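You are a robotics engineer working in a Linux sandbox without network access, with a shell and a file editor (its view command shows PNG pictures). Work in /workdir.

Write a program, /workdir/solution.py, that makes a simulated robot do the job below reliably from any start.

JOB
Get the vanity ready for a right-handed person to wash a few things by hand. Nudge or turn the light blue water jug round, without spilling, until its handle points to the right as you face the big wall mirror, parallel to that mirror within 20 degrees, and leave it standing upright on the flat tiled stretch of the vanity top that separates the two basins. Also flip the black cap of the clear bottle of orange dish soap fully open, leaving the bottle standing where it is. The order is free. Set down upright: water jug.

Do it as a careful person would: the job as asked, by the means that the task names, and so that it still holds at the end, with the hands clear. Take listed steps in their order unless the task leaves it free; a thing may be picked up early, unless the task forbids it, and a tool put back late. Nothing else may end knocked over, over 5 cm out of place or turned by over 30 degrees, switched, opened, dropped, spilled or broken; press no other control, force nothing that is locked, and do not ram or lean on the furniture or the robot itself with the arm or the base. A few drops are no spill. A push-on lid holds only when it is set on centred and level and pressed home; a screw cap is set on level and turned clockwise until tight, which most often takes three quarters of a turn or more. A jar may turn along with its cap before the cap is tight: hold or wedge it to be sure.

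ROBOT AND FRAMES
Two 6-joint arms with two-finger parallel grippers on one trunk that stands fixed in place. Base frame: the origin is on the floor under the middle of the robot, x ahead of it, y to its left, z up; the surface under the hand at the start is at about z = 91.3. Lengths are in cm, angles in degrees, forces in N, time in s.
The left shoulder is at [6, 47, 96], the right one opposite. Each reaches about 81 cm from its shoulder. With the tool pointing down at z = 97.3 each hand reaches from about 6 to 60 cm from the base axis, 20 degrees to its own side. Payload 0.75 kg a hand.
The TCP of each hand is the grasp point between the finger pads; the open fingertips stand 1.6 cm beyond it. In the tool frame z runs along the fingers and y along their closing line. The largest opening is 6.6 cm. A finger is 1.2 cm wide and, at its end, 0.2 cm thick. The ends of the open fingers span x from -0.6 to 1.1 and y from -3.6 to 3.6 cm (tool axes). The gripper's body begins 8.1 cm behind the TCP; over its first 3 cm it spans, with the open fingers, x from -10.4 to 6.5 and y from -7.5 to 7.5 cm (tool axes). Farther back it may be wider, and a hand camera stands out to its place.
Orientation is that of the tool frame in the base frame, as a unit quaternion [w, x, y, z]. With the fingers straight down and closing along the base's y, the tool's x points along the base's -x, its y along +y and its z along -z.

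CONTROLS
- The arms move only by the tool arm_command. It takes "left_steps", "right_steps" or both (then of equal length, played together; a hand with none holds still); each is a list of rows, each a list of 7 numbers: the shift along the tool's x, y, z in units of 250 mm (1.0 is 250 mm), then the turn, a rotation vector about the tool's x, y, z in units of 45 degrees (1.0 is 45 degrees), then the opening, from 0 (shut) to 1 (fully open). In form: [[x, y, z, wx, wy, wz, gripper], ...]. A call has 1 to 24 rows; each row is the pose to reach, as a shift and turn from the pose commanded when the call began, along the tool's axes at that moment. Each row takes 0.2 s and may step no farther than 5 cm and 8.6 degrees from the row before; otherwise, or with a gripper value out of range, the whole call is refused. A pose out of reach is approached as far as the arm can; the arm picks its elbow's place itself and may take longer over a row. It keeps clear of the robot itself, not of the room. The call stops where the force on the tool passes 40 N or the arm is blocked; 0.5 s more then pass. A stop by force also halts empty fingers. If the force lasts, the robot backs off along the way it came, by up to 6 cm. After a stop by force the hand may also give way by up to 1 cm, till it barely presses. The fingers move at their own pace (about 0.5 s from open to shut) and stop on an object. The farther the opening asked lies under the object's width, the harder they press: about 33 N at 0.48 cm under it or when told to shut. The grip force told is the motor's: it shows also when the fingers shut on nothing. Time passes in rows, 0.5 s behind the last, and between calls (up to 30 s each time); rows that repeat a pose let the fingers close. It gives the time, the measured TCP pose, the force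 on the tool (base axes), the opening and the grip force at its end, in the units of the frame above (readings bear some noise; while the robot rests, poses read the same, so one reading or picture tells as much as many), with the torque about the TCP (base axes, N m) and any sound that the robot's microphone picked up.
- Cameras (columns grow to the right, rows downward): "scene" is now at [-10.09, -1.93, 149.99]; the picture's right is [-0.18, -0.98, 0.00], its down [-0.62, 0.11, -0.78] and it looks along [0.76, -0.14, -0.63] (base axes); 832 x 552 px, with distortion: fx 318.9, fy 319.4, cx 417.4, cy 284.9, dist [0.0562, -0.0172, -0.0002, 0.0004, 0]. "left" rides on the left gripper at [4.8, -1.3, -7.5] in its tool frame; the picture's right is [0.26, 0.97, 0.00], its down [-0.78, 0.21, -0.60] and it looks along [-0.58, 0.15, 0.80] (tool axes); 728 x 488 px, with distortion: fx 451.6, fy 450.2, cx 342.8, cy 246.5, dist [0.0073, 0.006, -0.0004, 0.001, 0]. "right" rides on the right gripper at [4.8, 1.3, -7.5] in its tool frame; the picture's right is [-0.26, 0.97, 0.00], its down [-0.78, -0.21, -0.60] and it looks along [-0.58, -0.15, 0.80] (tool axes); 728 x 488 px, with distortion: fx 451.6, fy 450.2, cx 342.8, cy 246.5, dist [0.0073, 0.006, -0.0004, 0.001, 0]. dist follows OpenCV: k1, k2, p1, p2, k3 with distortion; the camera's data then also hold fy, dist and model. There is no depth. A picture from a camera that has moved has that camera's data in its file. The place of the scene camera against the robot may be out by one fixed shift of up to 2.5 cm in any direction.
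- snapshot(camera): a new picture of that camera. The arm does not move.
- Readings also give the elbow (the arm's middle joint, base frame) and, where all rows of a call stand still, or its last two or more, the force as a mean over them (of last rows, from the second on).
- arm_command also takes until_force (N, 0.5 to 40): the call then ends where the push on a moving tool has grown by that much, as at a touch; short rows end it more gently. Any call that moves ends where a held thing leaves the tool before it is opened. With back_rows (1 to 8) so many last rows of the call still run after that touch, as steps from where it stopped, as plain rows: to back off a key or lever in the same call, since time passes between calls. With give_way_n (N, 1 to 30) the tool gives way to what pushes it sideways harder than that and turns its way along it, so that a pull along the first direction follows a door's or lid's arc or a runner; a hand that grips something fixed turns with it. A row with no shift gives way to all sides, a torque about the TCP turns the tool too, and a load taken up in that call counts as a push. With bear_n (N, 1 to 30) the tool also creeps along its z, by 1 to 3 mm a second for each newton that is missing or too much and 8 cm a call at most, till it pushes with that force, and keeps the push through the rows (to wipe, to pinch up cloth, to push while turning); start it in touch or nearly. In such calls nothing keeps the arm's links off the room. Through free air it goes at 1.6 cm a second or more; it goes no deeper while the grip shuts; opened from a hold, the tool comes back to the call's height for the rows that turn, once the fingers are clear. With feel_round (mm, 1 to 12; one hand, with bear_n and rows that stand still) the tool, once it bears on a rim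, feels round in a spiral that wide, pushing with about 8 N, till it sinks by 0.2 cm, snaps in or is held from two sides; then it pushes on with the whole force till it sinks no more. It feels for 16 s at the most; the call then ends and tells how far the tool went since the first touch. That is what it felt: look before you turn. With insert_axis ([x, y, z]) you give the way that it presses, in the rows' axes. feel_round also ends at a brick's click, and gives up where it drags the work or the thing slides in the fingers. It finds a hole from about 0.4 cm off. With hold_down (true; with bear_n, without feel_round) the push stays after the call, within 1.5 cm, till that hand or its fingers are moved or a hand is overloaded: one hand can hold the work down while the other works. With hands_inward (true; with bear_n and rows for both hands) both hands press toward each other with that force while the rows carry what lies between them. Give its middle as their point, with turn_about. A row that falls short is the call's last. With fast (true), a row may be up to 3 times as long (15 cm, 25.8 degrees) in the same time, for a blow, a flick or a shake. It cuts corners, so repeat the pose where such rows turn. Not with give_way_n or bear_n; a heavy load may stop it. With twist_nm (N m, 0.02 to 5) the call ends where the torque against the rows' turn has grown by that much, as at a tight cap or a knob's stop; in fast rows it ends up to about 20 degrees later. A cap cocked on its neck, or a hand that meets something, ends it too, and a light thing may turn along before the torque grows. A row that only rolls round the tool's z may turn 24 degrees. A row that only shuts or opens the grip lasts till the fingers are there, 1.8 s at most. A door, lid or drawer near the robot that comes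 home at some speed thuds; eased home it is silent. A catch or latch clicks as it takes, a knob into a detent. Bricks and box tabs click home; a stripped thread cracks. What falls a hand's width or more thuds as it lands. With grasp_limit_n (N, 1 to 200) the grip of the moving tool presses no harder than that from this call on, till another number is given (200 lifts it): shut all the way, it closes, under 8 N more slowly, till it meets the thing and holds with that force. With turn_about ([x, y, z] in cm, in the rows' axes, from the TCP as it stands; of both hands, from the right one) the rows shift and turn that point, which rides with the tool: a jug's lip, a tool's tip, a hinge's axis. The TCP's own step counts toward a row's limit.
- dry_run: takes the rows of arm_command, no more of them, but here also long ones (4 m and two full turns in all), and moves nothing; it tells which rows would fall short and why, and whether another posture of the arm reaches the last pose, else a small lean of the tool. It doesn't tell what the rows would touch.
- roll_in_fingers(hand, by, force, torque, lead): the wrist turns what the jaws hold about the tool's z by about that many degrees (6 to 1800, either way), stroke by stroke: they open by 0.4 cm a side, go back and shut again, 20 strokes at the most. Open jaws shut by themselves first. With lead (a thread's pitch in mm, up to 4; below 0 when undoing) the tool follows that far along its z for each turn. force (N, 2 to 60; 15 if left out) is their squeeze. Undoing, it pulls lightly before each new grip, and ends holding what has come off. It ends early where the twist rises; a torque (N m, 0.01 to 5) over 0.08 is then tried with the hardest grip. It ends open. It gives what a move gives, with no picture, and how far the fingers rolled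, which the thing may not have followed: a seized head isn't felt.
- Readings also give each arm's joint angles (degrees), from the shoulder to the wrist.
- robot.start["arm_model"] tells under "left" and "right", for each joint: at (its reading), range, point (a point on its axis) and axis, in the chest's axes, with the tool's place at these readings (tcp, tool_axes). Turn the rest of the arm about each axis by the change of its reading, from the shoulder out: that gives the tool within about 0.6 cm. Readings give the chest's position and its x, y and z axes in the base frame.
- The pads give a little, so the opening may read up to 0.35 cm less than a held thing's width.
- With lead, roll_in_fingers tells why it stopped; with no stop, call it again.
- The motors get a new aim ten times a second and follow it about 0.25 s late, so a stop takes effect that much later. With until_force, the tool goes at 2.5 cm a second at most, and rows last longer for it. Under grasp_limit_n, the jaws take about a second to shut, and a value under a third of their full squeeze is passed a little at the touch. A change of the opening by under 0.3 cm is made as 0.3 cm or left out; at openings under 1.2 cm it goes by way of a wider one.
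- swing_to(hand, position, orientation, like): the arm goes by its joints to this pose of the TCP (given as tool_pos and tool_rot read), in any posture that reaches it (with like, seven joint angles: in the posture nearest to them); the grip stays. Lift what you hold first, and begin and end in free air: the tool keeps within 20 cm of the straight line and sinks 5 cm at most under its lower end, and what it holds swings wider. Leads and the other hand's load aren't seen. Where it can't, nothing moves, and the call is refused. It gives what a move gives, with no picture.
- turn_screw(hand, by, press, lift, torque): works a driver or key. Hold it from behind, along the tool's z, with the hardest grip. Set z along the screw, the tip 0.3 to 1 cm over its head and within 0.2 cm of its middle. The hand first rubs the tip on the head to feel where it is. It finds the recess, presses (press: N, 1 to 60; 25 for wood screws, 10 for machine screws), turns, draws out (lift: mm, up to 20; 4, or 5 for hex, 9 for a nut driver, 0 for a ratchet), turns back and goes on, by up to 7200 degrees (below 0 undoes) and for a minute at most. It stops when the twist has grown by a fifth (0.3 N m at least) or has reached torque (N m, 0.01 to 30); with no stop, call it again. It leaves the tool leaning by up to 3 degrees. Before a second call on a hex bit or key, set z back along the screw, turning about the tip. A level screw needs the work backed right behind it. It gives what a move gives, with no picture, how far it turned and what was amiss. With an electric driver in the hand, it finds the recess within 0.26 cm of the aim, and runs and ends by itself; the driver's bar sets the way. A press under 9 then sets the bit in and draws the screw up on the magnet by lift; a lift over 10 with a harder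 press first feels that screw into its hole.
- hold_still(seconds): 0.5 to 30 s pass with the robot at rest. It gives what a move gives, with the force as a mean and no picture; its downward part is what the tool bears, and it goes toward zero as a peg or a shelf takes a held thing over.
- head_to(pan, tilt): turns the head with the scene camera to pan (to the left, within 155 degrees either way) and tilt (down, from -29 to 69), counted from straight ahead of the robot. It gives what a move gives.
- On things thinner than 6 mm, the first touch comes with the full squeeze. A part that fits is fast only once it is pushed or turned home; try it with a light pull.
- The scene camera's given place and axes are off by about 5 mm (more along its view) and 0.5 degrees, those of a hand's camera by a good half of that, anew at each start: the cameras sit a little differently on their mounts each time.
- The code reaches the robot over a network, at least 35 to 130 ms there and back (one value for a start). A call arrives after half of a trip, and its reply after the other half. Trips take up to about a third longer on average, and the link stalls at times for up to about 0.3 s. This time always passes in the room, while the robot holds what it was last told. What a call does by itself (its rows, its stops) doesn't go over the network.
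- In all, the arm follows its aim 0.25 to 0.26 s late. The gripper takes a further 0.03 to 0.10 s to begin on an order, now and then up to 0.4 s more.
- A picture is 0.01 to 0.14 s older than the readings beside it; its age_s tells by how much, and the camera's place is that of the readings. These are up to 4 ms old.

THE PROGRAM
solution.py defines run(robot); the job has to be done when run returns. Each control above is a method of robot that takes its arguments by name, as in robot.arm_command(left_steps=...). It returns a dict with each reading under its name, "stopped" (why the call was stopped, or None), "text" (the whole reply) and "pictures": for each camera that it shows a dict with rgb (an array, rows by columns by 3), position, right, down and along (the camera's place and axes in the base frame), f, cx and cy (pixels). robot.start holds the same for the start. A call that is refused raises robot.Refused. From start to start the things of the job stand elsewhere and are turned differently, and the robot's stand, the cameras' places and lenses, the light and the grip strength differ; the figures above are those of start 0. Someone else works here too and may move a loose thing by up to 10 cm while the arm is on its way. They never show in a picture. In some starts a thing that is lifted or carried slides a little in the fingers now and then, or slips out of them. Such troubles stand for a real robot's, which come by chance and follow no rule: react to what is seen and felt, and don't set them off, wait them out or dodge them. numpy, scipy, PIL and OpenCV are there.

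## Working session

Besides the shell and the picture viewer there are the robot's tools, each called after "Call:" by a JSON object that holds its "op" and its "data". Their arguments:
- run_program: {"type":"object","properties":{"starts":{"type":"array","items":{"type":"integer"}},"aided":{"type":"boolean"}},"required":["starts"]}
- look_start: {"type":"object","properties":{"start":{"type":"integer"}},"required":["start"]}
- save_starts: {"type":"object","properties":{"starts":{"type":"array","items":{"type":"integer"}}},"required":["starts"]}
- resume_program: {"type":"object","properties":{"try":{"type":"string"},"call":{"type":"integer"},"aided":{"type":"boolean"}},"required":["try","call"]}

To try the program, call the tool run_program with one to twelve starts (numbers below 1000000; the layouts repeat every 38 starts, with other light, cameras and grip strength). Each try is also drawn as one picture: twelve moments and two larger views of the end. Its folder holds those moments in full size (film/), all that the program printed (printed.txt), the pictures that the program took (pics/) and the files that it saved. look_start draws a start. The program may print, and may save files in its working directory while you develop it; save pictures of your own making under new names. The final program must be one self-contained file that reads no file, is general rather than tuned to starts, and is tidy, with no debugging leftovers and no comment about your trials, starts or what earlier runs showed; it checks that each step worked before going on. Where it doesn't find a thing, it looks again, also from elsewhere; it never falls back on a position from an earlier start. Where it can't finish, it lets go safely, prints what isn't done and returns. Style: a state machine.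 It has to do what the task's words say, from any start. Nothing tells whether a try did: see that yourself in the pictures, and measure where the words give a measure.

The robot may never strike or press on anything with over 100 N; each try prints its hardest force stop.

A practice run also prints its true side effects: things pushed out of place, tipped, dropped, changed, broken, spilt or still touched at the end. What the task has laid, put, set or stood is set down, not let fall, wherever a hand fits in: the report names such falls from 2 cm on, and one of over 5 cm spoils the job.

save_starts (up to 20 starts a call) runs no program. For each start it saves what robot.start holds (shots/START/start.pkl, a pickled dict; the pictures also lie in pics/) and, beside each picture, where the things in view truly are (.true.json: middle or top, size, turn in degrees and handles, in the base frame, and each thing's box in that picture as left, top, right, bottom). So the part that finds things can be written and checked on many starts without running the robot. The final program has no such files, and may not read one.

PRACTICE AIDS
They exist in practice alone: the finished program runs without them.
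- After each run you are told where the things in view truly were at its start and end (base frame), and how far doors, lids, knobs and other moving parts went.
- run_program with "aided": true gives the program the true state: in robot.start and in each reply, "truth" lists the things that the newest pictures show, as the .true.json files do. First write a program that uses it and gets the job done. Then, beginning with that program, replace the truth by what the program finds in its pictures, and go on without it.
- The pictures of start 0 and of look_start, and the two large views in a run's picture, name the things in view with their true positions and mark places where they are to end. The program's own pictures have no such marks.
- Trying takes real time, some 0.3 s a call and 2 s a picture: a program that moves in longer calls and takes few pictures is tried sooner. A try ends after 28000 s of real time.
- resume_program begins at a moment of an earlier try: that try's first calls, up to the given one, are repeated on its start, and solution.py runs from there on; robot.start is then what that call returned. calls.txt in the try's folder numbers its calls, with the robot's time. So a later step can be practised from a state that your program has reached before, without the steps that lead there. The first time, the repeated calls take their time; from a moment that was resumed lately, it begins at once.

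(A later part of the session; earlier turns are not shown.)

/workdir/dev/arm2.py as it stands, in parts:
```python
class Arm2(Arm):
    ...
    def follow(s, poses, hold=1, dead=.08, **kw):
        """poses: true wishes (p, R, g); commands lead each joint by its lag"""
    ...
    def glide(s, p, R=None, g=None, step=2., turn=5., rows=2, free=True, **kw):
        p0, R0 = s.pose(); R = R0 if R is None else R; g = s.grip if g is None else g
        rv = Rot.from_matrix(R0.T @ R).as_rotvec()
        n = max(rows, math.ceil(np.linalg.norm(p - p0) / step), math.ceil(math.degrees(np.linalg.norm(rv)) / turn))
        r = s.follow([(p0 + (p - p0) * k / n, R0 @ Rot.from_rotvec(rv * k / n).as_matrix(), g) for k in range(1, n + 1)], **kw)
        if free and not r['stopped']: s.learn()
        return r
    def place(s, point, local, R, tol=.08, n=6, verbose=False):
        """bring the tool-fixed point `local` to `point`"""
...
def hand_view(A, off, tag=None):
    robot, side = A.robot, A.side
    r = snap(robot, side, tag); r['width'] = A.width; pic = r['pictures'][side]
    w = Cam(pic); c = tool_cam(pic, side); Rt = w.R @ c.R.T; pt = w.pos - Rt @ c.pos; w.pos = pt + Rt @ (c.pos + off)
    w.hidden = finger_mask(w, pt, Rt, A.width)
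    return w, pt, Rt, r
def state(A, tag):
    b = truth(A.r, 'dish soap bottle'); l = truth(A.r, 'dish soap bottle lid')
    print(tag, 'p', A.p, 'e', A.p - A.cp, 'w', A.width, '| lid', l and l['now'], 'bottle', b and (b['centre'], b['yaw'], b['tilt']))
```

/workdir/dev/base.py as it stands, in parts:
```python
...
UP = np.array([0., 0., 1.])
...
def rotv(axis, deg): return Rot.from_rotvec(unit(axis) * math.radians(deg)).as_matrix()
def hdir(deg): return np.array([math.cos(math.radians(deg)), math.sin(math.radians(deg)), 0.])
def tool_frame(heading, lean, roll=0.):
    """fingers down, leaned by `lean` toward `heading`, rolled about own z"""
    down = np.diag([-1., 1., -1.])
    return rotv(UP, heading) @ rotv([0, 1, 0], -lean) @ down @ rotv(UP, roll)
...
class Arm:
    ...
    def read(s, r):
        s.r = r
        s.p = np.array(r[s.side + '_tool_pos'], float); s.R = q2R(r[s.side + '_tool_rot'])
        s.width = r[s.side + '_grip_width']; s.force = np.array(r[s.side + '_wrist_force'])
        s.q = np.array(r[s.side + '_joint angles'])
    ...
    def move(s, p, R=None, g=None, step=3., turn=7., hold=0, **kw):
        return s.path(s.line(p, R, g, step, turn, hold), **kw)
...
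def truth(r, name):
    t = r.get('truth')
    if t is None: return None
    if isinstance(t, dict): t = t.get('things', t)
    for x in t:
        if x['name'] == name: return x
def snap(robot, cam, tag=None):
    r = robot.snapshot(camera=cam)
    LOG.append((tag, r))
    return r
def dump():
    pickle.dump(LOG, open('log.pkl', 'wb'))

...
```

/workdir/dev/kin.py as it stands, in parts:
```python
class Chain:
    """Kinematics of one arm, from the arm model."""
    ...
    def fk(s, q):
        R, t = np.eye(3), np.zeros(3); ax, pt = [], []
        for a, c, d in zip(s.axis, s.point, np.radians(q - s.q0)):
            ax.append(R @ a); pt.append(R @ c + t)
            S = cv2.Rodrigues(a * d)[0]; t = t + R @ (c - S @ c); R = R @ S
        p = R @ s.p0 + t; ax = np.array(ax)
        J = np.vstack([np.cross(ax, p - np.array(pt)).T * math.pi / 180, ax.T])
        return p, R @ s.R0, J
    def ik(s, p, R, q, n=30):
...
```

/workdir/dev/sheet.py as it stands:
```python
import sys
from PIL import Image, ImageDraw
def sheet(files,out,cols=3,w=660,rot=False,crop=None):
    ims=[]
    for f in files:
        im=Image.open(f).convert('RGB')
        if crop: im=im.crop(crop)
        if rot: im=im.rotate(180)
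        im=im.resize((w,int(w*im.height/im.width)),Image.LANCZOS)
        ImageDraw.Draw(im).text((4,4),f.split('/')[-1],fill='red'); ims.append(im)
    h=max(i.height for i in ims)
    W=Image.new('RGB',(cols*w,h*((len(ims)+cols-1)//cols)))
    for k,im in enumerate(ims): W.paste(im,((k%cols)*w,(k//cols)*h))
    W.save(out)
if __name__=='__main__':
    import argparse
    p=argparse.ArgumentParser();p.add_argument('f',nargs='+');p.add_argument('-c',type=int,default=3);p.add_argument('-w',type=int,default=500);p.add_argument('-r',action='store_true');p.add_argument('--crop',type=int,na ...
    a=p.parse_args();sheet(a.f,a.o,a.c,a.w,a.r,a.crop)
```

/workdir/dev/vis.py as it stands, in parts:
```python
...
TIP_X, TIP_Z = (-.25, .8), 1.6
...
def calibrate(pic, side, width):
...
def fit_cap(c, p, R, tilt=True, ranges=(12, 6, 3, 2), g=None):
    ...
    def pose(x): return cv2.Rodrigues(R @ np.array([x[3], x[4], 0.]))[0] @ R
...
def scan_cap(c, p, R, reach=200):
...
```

Call:
{"op": "run_program", "data": {"starts": [0], "aided": true}}

```text
start 0: the program ran to its end; ended at 34 s after 36 calls; force stops 0; side effects: dish soap is still touched; dish soap does not stay where it was left; picture: runs/009_start0/film.png
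truly, at the start (base frame, cm): water jug middle [43.4, 22.8, 98.3], turned 104.0 degrees; dish soap bottle lid middle [57.7, -26.2, 110.7], turned to -0.0 degrees (shut 0.0, open 150.0); grey cleaning cloth middle [32.9, 38.7, 92.6], its own corners [[22.5, 30.3, 86.7], [47.0, 33.9, 93.3], [46.7, 41.8, 89.5], [21.3, 46.4, 87.4]], 36% lying open; dish soap bottle middle [57.8, -26.2, 100.8], turned -62.0 degrees; window side drain stopper middle [48.5, 56.5, 80.1], slid to 0.0 (shut 0.0, open 0.8); doorway side drain stopper middle [48.5, -58.0, 80.1], slid to 0.0 (shut 0.0, open 0.8); measuring tub lid middle [32.4, -88.8, 111.8], turned -60.0 degrees; doorway side hot tap middle [68.8, -47.1, 95.9], turned to 0.0 degrees (shut 0.0, open 80.0); window side cold tap middle [68.8, 47.4, 95.9], turned to 0.0 degrees (shut 0.0, open 80.0); measuring tub middle [32.4, -88.8, 101.3], turned -60.0 degrees
truly, at the end (base frame, cm): water jug middle [43.4, 22.8, 98.3], turned 104.0 degrees; dish soap bottle lid middle [53.1, -29.5, 110.8], turned to -0.0 degrees (shut 0.0, open 150.0); dish soap bottle middle [54.5, -28.9, 101.0], turned -62.0 degrees; grey cleaning cloth middle [32.9, 38.7, 92.6], its own corners [[22.5, 30.3, 86.7], [47.0, 33.9, 93.3], [46.7, 41.8, 89.5], [21.3, 46.4, 87.4]], 36% lying open; doorway side hot tap middle [68.8, -47.1, 95.9], turned to 0.0 degrees (shut 0.0, open 80.0); orange cleaning cloth middle [42.7, -5.1, 94.5], its own corners [[39.4, -18.4, 91.6], [54.2, -6.1, 91.6], [48.4, 3.9, 91.6], [29.4, 0.0, 91.6]], 57% lying open; window side drain stopper middle [48.5, 56.5, 80.1], slid to 0.0 (shut 0.0, open 0.8); doorway side drain stopper middle [48.5, -58.0, 80.1], slid to 0.0 (shut 0.0, open 0.8); window side cold tap middle [68.8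, 47.4, 95.9], turned to 0.0 degrees (shut 0.0, open 80.0); doorway side cold tap middle [68.8, -68.9, 95.9], turned to 0.0 degrees (shut 0.0, open 80.0)
truly, parts that move: dish soap bottle lid turns from 0 (shut) to 150 (open) degrees: -0 at the start, -0 to 0.1 on the way, -0 at the end; window side drain stopper slides from 0 (shut) to 8 (open) mm: 0 at the start, 0 to 0 on the way, 0 at the end; doorway side drain stopper slides from 0 (shut) to 8 (open) mm: 0 at the start, 0 to 0 on the way, 0 at the end; doorway side hot tap turns from 0 (shut) to 80 (open) degrees: 0 at the start, 0 to 0 on the way, 0 at the end; window side cold tap turns from 0 (shut) to 80 (open) degrees: 0 at the start, 0 to 0 on the way, 0 at the end; doorway side cold tap turns from 0 (shut) to 80 (open) degrees: 0 at the start, 0 to 0 on the way, 0 at the end
[-0.33 -0.19  0.09] [1. 1. 1. 1.]
cap [ 57.69 -25.88 111.32] 1.0
[ 12.7  -8.5   0.  122.  121.2  22.9 -37.6]
cap [ 57.67 -27.58 110.38] 0.9393939393939394
    place [-0.05  0.17  0.04] 0.5
cap [ 57.71 -27.5  110.36] 0.923728813559322 tip [-2.96 -0.25  0.23] [-0.48  0.58  0.  ]
[ 11.   -2.5   0.  117.3 121.6  25.3 -38.1] 1.29
    place [ 0.67  0.62 -0.07] 0.3
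    place [ 0.01  0.1  -0.04] 0.4
cap [ 57.69 -27.48 110.37] 0.9534883720930233 tip [-2.09 -0.21  0.28]
in p [ 54.54 -29.82 110.1 ] e [-0.18 -0.24  0.01] w 1.29 | lid -0.0 bottle ([57.8, -26.2, 100.8], -62.0, 0)
    place [ 0.36  0.29 -0.04] 0.4
    place [-0.04  0.09  0.  ] 0.4
cap [ 57.7  -27.47 110.35] 0.9404761904761905 tip [-1.71 -0.18  0.2 ]
in p [ 54.91 -29.58 110.06] e [-0.17 -0.24 -0.01] w 1.29 | lid -0.0 bottle ([57.8, -26.2, 100.8], -62.0, 0)
    place [0.41 0.32 0.  ] 0.4
    place [-0.02  0.06  0.13] 0.5
    place [ 0.   -0.14  0.06] 0.8
    place [ 0.   -0.09  0.12] 0.8
    place [ 0.05 -0.11  0.07] 0.8
    place [ 0.04 -0.13  0.01] 0.8
cap [ 57.68 -27.63 110.48] 0.8414634146341463 tip [-1.11  0.    0.12]
in p [ 55.3  -29.31 110.11] e [ 0.35  0.15 -2.03] w 1.29 | lid 0.1 bottle ([57.6, -26.5, 100.9], -63.0, 1)
1.65 p [ 55.21 -29.31 110.09] e [ 0.26  0.15 -2.05] w 1.65 | lid 0.1 bottle ([57.4, -26.7, 100.9], -62.0, 4)
2.0 p [ 55.28 -29.31 110.27] e [ 0.33  0.15 -1.87] w 1.96 | lid -0.0 bottle ([57.2, -27.5, 101.0], -62.0, 10)
2.35 p [ 55.22 -29.31 110.38] e [ 0.27  0.15 -1.76] w 2.35 | lid 0.0 bottle ([57.1, -27.7, 101.0], -62.0, 8)
2.7 p [ 55.25 -29.29 110.59] e [ 0.3   0.17 -1.55] w 2.66 | lid -0.0 bottle ([57.0, -27.6, 101.0], -62.0, 9)
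3.05 p [ 55.22 -29.3  110.68] e [ 0.27  0.16 -1.46] w 3.05 | lid -0.0 bottle ([57.0, -27.5, 101.0], -62.0, 8)
3.4 p [ 55.22 -29.32 110.85] e [ 0.27  0.14 -1.29] w 3.36 | lid -0.0 bottle ([57.0, -27.6, 101.0], -62.0, 8)
4.0 p [ 55.17 -29.36 111.06] e [ 0.22  0.1  -1.08] w 3.95 | lid -0.0 bottle ([56.9, -27.6, 101.0], -62.0, 8)
5.0 p [ 55.02 -29.35 111.57] e [ 0.07  0.11 -0.57] w 4.98 | lid -0.0 bottle ([56.8, -27.6, 101.0], -62.0, 7)
back p [ 50.98 -31.5  111.17] e [ 0.44  0.3  -0.97] w 5.04 | lid -0.0 bottle ([54.5, -28.9, 101.0], -62.0, 8)
```

```bash
cd /workdir; D=$(ls -d runs/* | tail -1); head -12 $D/printed.txt;  python3 dev/sheet.py -w 400 -c 4 --crop 170 0 530 280 $(ls $D/pics/*right.png | tail -13 | head -12)
```

```text
[-0.33 -0.19  0.09] [1. 1. 1. 1.]
cap [ 57.69 -25.88 111.32] 1.0
[ 12.7  -8.5   0.  122.  121.2  22.9 -37.6]
cap [ 57.67 -27.58 110.38] 0.9393939393939394
    place [-0.05  0.17  0.04] 0.5
cap [ 57.71 -27.5  110.36] 0.923728813559322 tip [-2.96 -0.25  0.23] [-0.48  0.58  0.  ]
[ 11.   -2.5   0.  117.3 121.6  25.3 -38.1] 1.29
    place [ 0.67  0.62 -0.07] 0.3
    place [ 0.01  0.1  -0.04] 0.4
cap [ 57.69 -27.48 110.37] 0.9534883720930233 tip [-2.09 -0.21  0.28]
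in p [ 54.54 -29.82 110.1 ] e [-0.18 -0.24  0.01] w 1.29 | lid -0.0 bottle ([57.8, -26.2, 100.8], -62.0, 0)
    place [ 0.36  0.29 -0.04] 0.4
```

View /workdir/view/a.png

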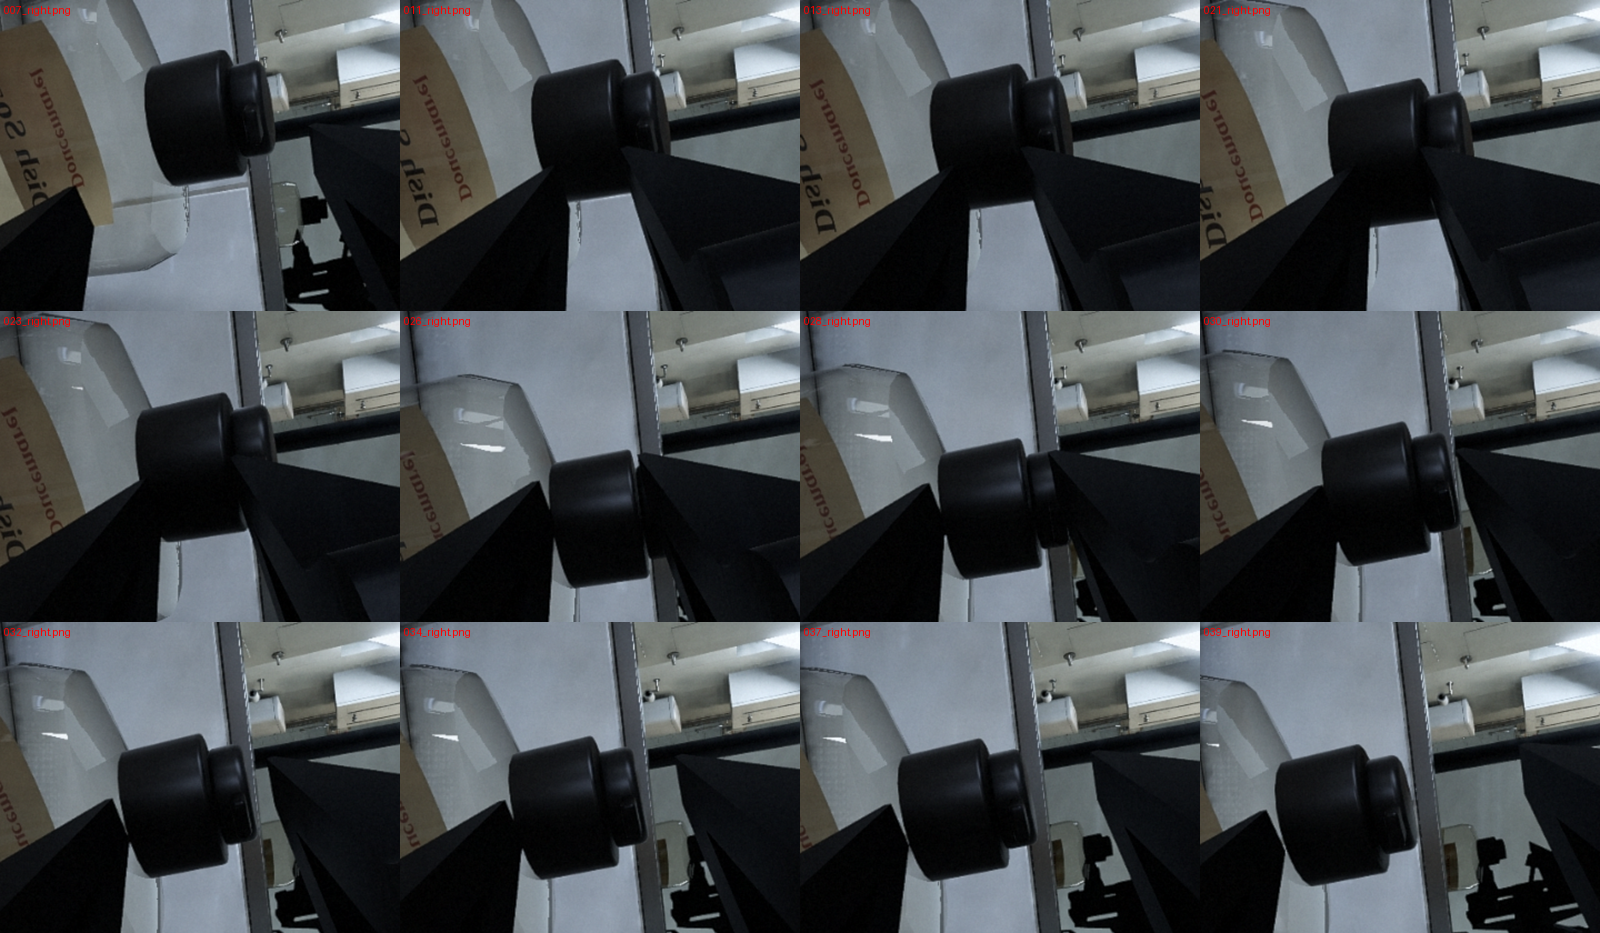

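```bash
cd /workdir/dev; cat > e6.py <<'EOF'
def run(robot):
    off, good = calibrate(robot.start['pictures']['right'], 'right', 6.6)
    c = np.array(truth(robot.start, 'dish soap bottle')['centre']) + 9.5 * UP
    A = Arm2(robot, 'right'); u = hdir(28); lean = 66; RB = rotv(UP, 28); head = 28 - 48; v = hdir(head)
    R = tool_frame(28, 35)
    A.glide(c - 8 * u + 6 * UP, R, step=3)
    w, pt, Rt, r = hand_view(A, off, 'far')
    sc, c = scan_cap(w, c, RB); c, Rc, q = fit_cap(w, c, RB); print('cap', c, q)
    A.glide(c - 8 * v + 6 * UP, tool_frame(head, lean, -90), step=3, turn=7)
    R = tool_frame(head, lean, 180)
    low = np.array([TIP_X[0], 0, TIP_Z])
    def goal(c, up): return c + .35 * v + (.1 + up) * UP
    A.glide(goal(c, 3.) - 2 * v - R @ low, R, turn=7); print(A.q)
    for up in (1., 0, 0):
        w, pt, Rt, r = hand_view(A, off, 'near')
        sc, c = scan_cap(w, c, RB, 100); c, Rc, q = fit_cap(w, c, RB); print('cap', c, q, 'low corner', rotv(UP, head).T @ (pt + Rt @ low - c))
        if A.grip > .9: A.move(A.cp, g=.75)
        A.place(goal(c, up), low, R, tol=np.array([.15, .15, .08]) if up == 0 else .3)
    A.move(A.cp, g=0, hold=5); state(A, 'shut'); snap(robot, 'right', 'shut')
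    h = c + 1.25 * u + .1 * UP; a = np.cross(UP, u); p0, R0 = A.pose(); pre = 1.5 * UP
    A.glide(p0 - pre, R0, free=False, step=.5); state(A, 'press')
    for th in (3, 6, 9, 12, 15, 18, 22, 26, 30):
        S = rotv(a, th); r = A.follow([(h + S @ (p0 - h) - pre, S @ R0, 0)]); state(A, th)
        if th in (12, 22): snap(robot, 'right', 'turned')
        if r['stopped']: break
    snap(robot, 'right', 'turned')
    A.glide(A.pose()[0] + .1 * UP, free=False); state(A, 'relax')
    A.move(A.cp, g=.8, hold=4); state(A, 'open'); snap(robot, 'right', 'open')
    A.glide(A.p - 3 * v + 3 * UP); state(A, 'back'); snap(robot, 'right', 'back')
    dump()
EOF
cat base.py kin.py vis.py arm2.py e6.py > ../solution.py
```

```text
(no output)
```

Call:
{"op": "run_program", "data": {"starts": [0], "aided": true}}

```text
start 0: the program ran to its end; ended at 34 s after 30 calls; force stops 0; side effects: none; picture: runs/010_start0/film.png
truly, at the start (base frame, cm): water jug middle [43.4, 22.8, 98.3], turned 104.0 degrees; dish soap bottle lid middle [57.7, -26.2, 110.7], turned to -0.0 degrees (shut 0.0, open 150.0); grey cleaning cloth middle [32.9, 38.7, 92.6], its own corners [[22.5, 30.3, 86.7], [47.0, 33.9, 93.3], [46.7, 41.8, 89.5], [21.3, 46.4, 87.4]], 36% lying open; dish soap bottle middle [57.8, -26.2, 100.8], turned -62.0 degrees; window side drain stopper middle [48.5, 56.5, 80.1], slid to 0.0 (shut 0.0, open 0.8); doorway side drain stopper middle [48.5, -58.0, 80.1], slid to 0.0 (shut 0.0, open 0.8); measuring tub lid middle [32.4, -88.8, 111.8], turned -60.0 degrees; doorway side hot tap middle [68.8, -47.1, 95.9], turned to 0.0 degrees (shut 0.0, open 80.0); window side cold tap middle [68.8, 47.4, 95.9], turned to 0.0 degrees (shut 0.0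, open 80.0); measuring tub middle [32.4, -88.8, 101.3], turned -60.0 degrees
truly, at the end (base frame, cm): water jug middle [43.4, 22.8, 98.3], turned 104.0 degrees; dish soap bottle lid middle [57.4, -26.0, 111.1], turned to 18.8 degrees (shut 0.0, open 150.0); dish soap bottle middle [57.3, -26.0, 100.8], turned -84.0 degrees; grey cleaning cloth middle [32.9, 38.7, 92.6], its own corners [[22.5, 30.3, 86.7], [47.0, 33.9, 93.3], [46.7, 41.8, 89.5], [21.3, 46.4, 87.4]], 36% lying open; orange cleaning cloth middle [42.7, -5.1, 94.5], its own corners [[39.4, -18.4, 91.6], [54.2, -6.1, 91.6], [48.4, 3.9, 91.6], [29.4, 0.0, 91.6]], 57% lying open; doorway side hot tap middle [68.8, -47.1, 95.9], turned to 0.0 degrees (shut 0.0, open 80.0); window side drain stopper middle [48.5, 56.5, 80.1], slid to 0.0 (shut 0.0, open 0.8); window side cold tap middle [68.8, 47.4, 95.9], turned to 0.0 degrees (shut 0.0, open 80.0)
truly, parts that move: dish soap bottle lid turns from 0 (shut) to 150 (open) degrees: -0 at the start, -0 to 19.4 on the way, 18.8 at the end; window side drain stopper slides from 0 (shut) to 8 (open) mm: 0 at the start, 0 to 0 on the way, 0 at the end; doorway side drain stopper slides from 0 (shut) to 8 (open) mm: 0 at the start, 0 to 0 on the way, 0 at the end; doorway side hot tap turns from 0 (shut) to 80 (open) degrees: 0 at the start, 0 to 0 on the way, 0 at the end; window side cold tap turns from 0 (shut) to 80 (open) degrees: 0 at the start, 0 to 0 on the way, 0 at the end; doorway side drain lift rod slides from 0 (shut) to 24 (open) mm: -0 at the start, -0 to -0 on the way, -0 at the end
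cap [ 57.67 -25.88 111.34] 1.0
[  42.1   13.4    0.    77.3  -63.4   64.2 -101.5]
cap [ 57.37 -25.86 110.13] 0.7536231884057971 low corner [-1.38  0.46  4.3 ]
cap [ 57.36 -25.96 110.15] 0.82 low corner [0.35 0.23 1.18]
cap [ 57.35 -25.98 110.1 ] 0.8053097345132744 low corner [0.48 0.07 0.2 ]
shut p [ 56.45 -25.67 111.07] e [-0.07  0.1   0.22] w 1.96 | lid -0.0 bottle ([57.5, -26.1, 100.8], -81.0, 0)
press p [ 56.63 -25.68 111.01] e [0.09 0.06 1.84] w 1.96 | lid -0.0 bottle ([57.5, -26.1, 100.8], -80.0, 1)
3 p [ 56.47 -25.61 111.08] e [-0.12  0.    1.3 ] w 1.96 | lid 0.2 bottle ([57.5, -26.1, 100.8], -81.0, 0)
6 p [ 56.45 -25.6  111.14] e [-0.24  0.12  1.27] w 1.96 | lid 0.2 bottle ([57.4, -26.1, 100.8], -81.0, 0)
9 p [ 56.56 -25.54 111.22] e [-0.18  0.15  1.26] w 1.96 | lid 0.4 bottle ([57.4, -26.0, 100.8], -82.0, 0)
12 p [ 56.66 -25.51 111.3 ] e [-0.14  0.15  1.25] w 1.96 | lid 0.4 bottle ([57.4, -26.0, 100.8], -82.0, 0)
15 p [ 56.69 -25.48 111.36] e [-0.17  0.14  1.23] w 1.96 | lid 0.5 bottle ([57.4, -26.0, 100.8], -82.0, 0)
18 p [ 56.77 -25.43 111.45] e [-0.15  0.16  1.24] w 1.96 | lid 2.3 bottle ([57.4, -26.0, 100.8], -82.0, 0)
22 p [ 56.86 -25.41 111.61] e [-0.15  0.13  1.3 ] w 1.96 | lid 9.1 bottle ([57.4, -26.0, 100.8], -83.0, 0)
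26 p [ 56.98 -25.36 111.72] e [-0.12  0.13  1.32] w 1.96 | lid 14.1 bottle ([57.4, -26.0, 100.8], -83.0, 0)
30 p [ 57.11 -25.35 111.81] e [-0.09  0.08  1.33] w 1.96 | lid 19.3 bottle ([57.3, -26.0, 100.8], -83.0, 0)
relax p [ 57.23 -25.34 111.83] e [-0.16 -0.06  0.73] w 1.96 | lid 18.9 bottle ([57.4, -26.0, 100.8], -84.0, 1)
open p [ 57.23 -25.33 111.86] e [-0.16 -0.05  0.76] w 5.26 | lid 18.8 bottle ([57.3, -26.0, 100.8], -84.0, 0)
back p [ 54.72 -24.16 114.35] e [ 0.71  0.58 -2.36] w 5.26 | lid 18.8 bottle ([57.3, -26.0, 100.8], -84.0, 0)
```

```bash
cd /workdir; D=$(ls -d runs/* | tail -1); python3 dev/sheet.py -w 380 -c 4 --crop 170 0 530 280 $(ls $D/pics/*right.png | tail -8)
```

```text
(no output)
```

View /workdir/view/a.png

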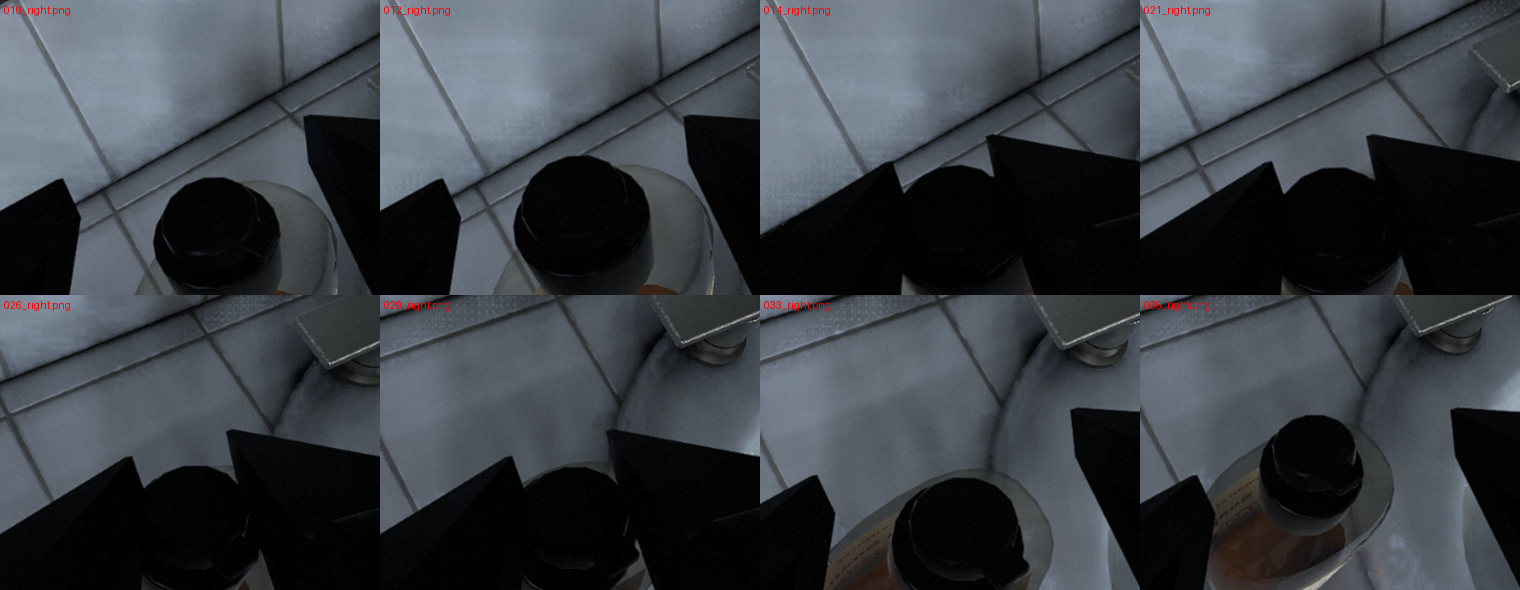

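```bash
cd /workdir/dev; cat > t8.py <<'EOF'
import sys
exec(open('base.py').read()+open('kin.py').read()+open('vis.py').read())
d=pickle.load(open(f'../shots/{sys.argv[2]}/start.pkl','rb'))
L=pickle.load(open(sys.argv[1]+'/log.pkl','rb')); k=Chain(d,'right'); R0=None; RB=rotv(UP,28)
for tag,r in L:
    if tag!='move': continue
    if r['right_grip_width']>3 and R0 is None: continue
    q=np.array(r['right_joint angles'])[k.live]; p,R,_=k.fk(q); qc,_=k.ik(r['cp'],r['cR'],q)
    if R0 is None: R0=R
    print(r['time_s'],'rot(u,a,z)',RB.T@np.degrees(Rot.from_matrix(R@R0.T).as_rotvec()),'qerr',q-qc,'F',r['right_wrist_force'],'T',RB.T@r['right_torque'],r['right_grasp_force'],truth(r,'dish soap bottle lid')['now'], [l for l in r['text'].split('\n') if 'sound' in l or 'hear' in l or 'click' in l])
EOF
python3 t8.py ../runs/010_start0 0
```

```text
17.8 rot(u,a,z) [0. 0. 0.] qerr [ 0.25  0.16 -0.63  0.14  0.59 -0.35] F [0.0, 1.3, 5.7] T [ 0.1   0.13 -0.3 ] 33.3 -0.0 []
19.3 rot(u,a,z) [-1.61 -1.43  0.75] qerr [ 0.15 -0.78 -1.   -1.61  0.2  -0.53] F [7.5, 8.5, 17.5] T [-0.11  0.2  -0.4 ] 32.7 -0.0 []
20.3 rot(u,a,z) [-0.02  0.91  0.12] qerr [ 0.15 -1.07  0.   -1.12 -0.22  0.75] F [-10.3, -7.9, 2.8] T [-0.02 -0.46  0.32] 33.0 0.2 []
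21.3 rot(u,a,z) [0.02 3.57 0.19] qerr [ 0.35 -1.29  0.37 -1.34 -0.51  1.19] F [-11.1, -8.5, 1.6] T [ 0.04 -0.52  0.35] 32.7 0.2 []
22.3 rot(u,a,z) [ 0.46  6.57 -0.25] qerr [ 0.39 -0.95 -0.11 -0.91 -0.14  1.33] F [-10.3, -8.8, 1.1] T [ 0.1  -0.68  0.31] 33.3 0.4 []
23.3 rot(u,a,z) [ 0.11  9.34 -0.31] qerr [ 0.44 -0.96 -0.11 -1.33 -0.18  1.49] F [-12.2, -9.2, 0.5] T [ 0.09 -0.65  0.28] 33.1 0.4 []
24.3 rot(u,a,z) [ 0.17 12.36 -0.47] qerr [ 0.49 -0.91 -0.05 -1.3  -0.12  1.67] F [-12.6, -9.8, 0.7] T [ 0.06 -0.7   0.33] 33.4 0.5 []
25.3 rot(u,a,z) [ 0.23 15.23 -0.03] qerr [ 0.44 -1.21  0.42 -1.13 -0.75  1.59] F [-13.4, -9.8, 0.7] T [ 0.14 -0.67  0.33] 33.2 2.3 []
26.3 rot(u,a,z) [-0.18 19.54 -0.14] qerr [ 0.45 -1.03  0.11 -1.26 -0.46  1.12] F [-14.5, -10.1, 0.3] T [ 0.1  -0.47  0.33] 33.0 9.1 []
27.4 rot(u,a,z) [-0.16 23.39 -0.1 ] qerr [ 0.46 -1.08  0.07 -1.18 -0.59  1.09] F [-15.3, -11.2, -0.6] T [ 0.17 -0.55  0.28] 33.3 14.1 []
28.4 rot(u,a,z) [ 0.09 27.53 -0.09] qerr [ 0.37 -0.93 -0.45 -0.79 -0.35  0.7 ] F [-5.4, -2.8, 6.5] T [ 0.17 -0.37  0.16] 33.8 19.3 []
29.7 rot(u,a,z) [ 0.18 27.47 -0.32] qerr [ 0.27 -0.52 -0.06 -0.79  0.14  0.18] F [-2.2, 1.7, 7.1] T [ 0.11  0.23 -0.29] 33.2 18.9 []
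31.9 rot(u,a,z) [ 0.2  27.37 -0.31] qerr [ 0.27 -0.53 -0.14 -0.79  0.14  0.19] F [-7.5, -6.3, -5.0] T [-0.15 -0.18  0.08] 0.1 18.8 []
33.4 rot(u,a,z) [-0.05 27.79 -0.59] qerr [-0.06  2.79 -0.22  0.03  0.16  0.09] F [1.9, 0.1, -8.3] T [ 0.16 -0.28  0.29] 0.1 18.8 []
```

```bash
cd /workdir; ls; ls dev runs | head -80; wc -l dev/*.py
```

```text
dev
pics
runs
shots
solution.py
start0
view
dev:
arm2.py
base.py
e1.py
e2.py
e3.py
e4.py
e5.py
e6.py
fing_left_0.npy
fing_left_1.npy
fing_right_0.npy
fing_right_1.npy
kin.py
sheet.py
t1.py
t2.py
t3.py
t4.py
t5.py
t6.py
t7.py
t8.py
vis.py

runs:
003_start15
004_start0
005_start0
006_start1
007_start0
008_start0
009_start0
010_start0
   59 dev/arm2.py
   85 dev/base.py
   25 dev/e1.py
   39 dev/e2.py
   17 dev/e3.py
   32 dev/e4.py
   29 dev/e5.py
   30 dev/e6.py
   31 dev/kin.py
   18 dev/sheet.py
   16 dev/t1.py
   24 dev/t2.py
   60 dev/t3.py
   33 dev/t4.py
   11 dev/t5.py
   11 dev/t6.py
   19 dev/t7.py
   10 dev/t8.py
  114 dev/vis.py
  663 total
```

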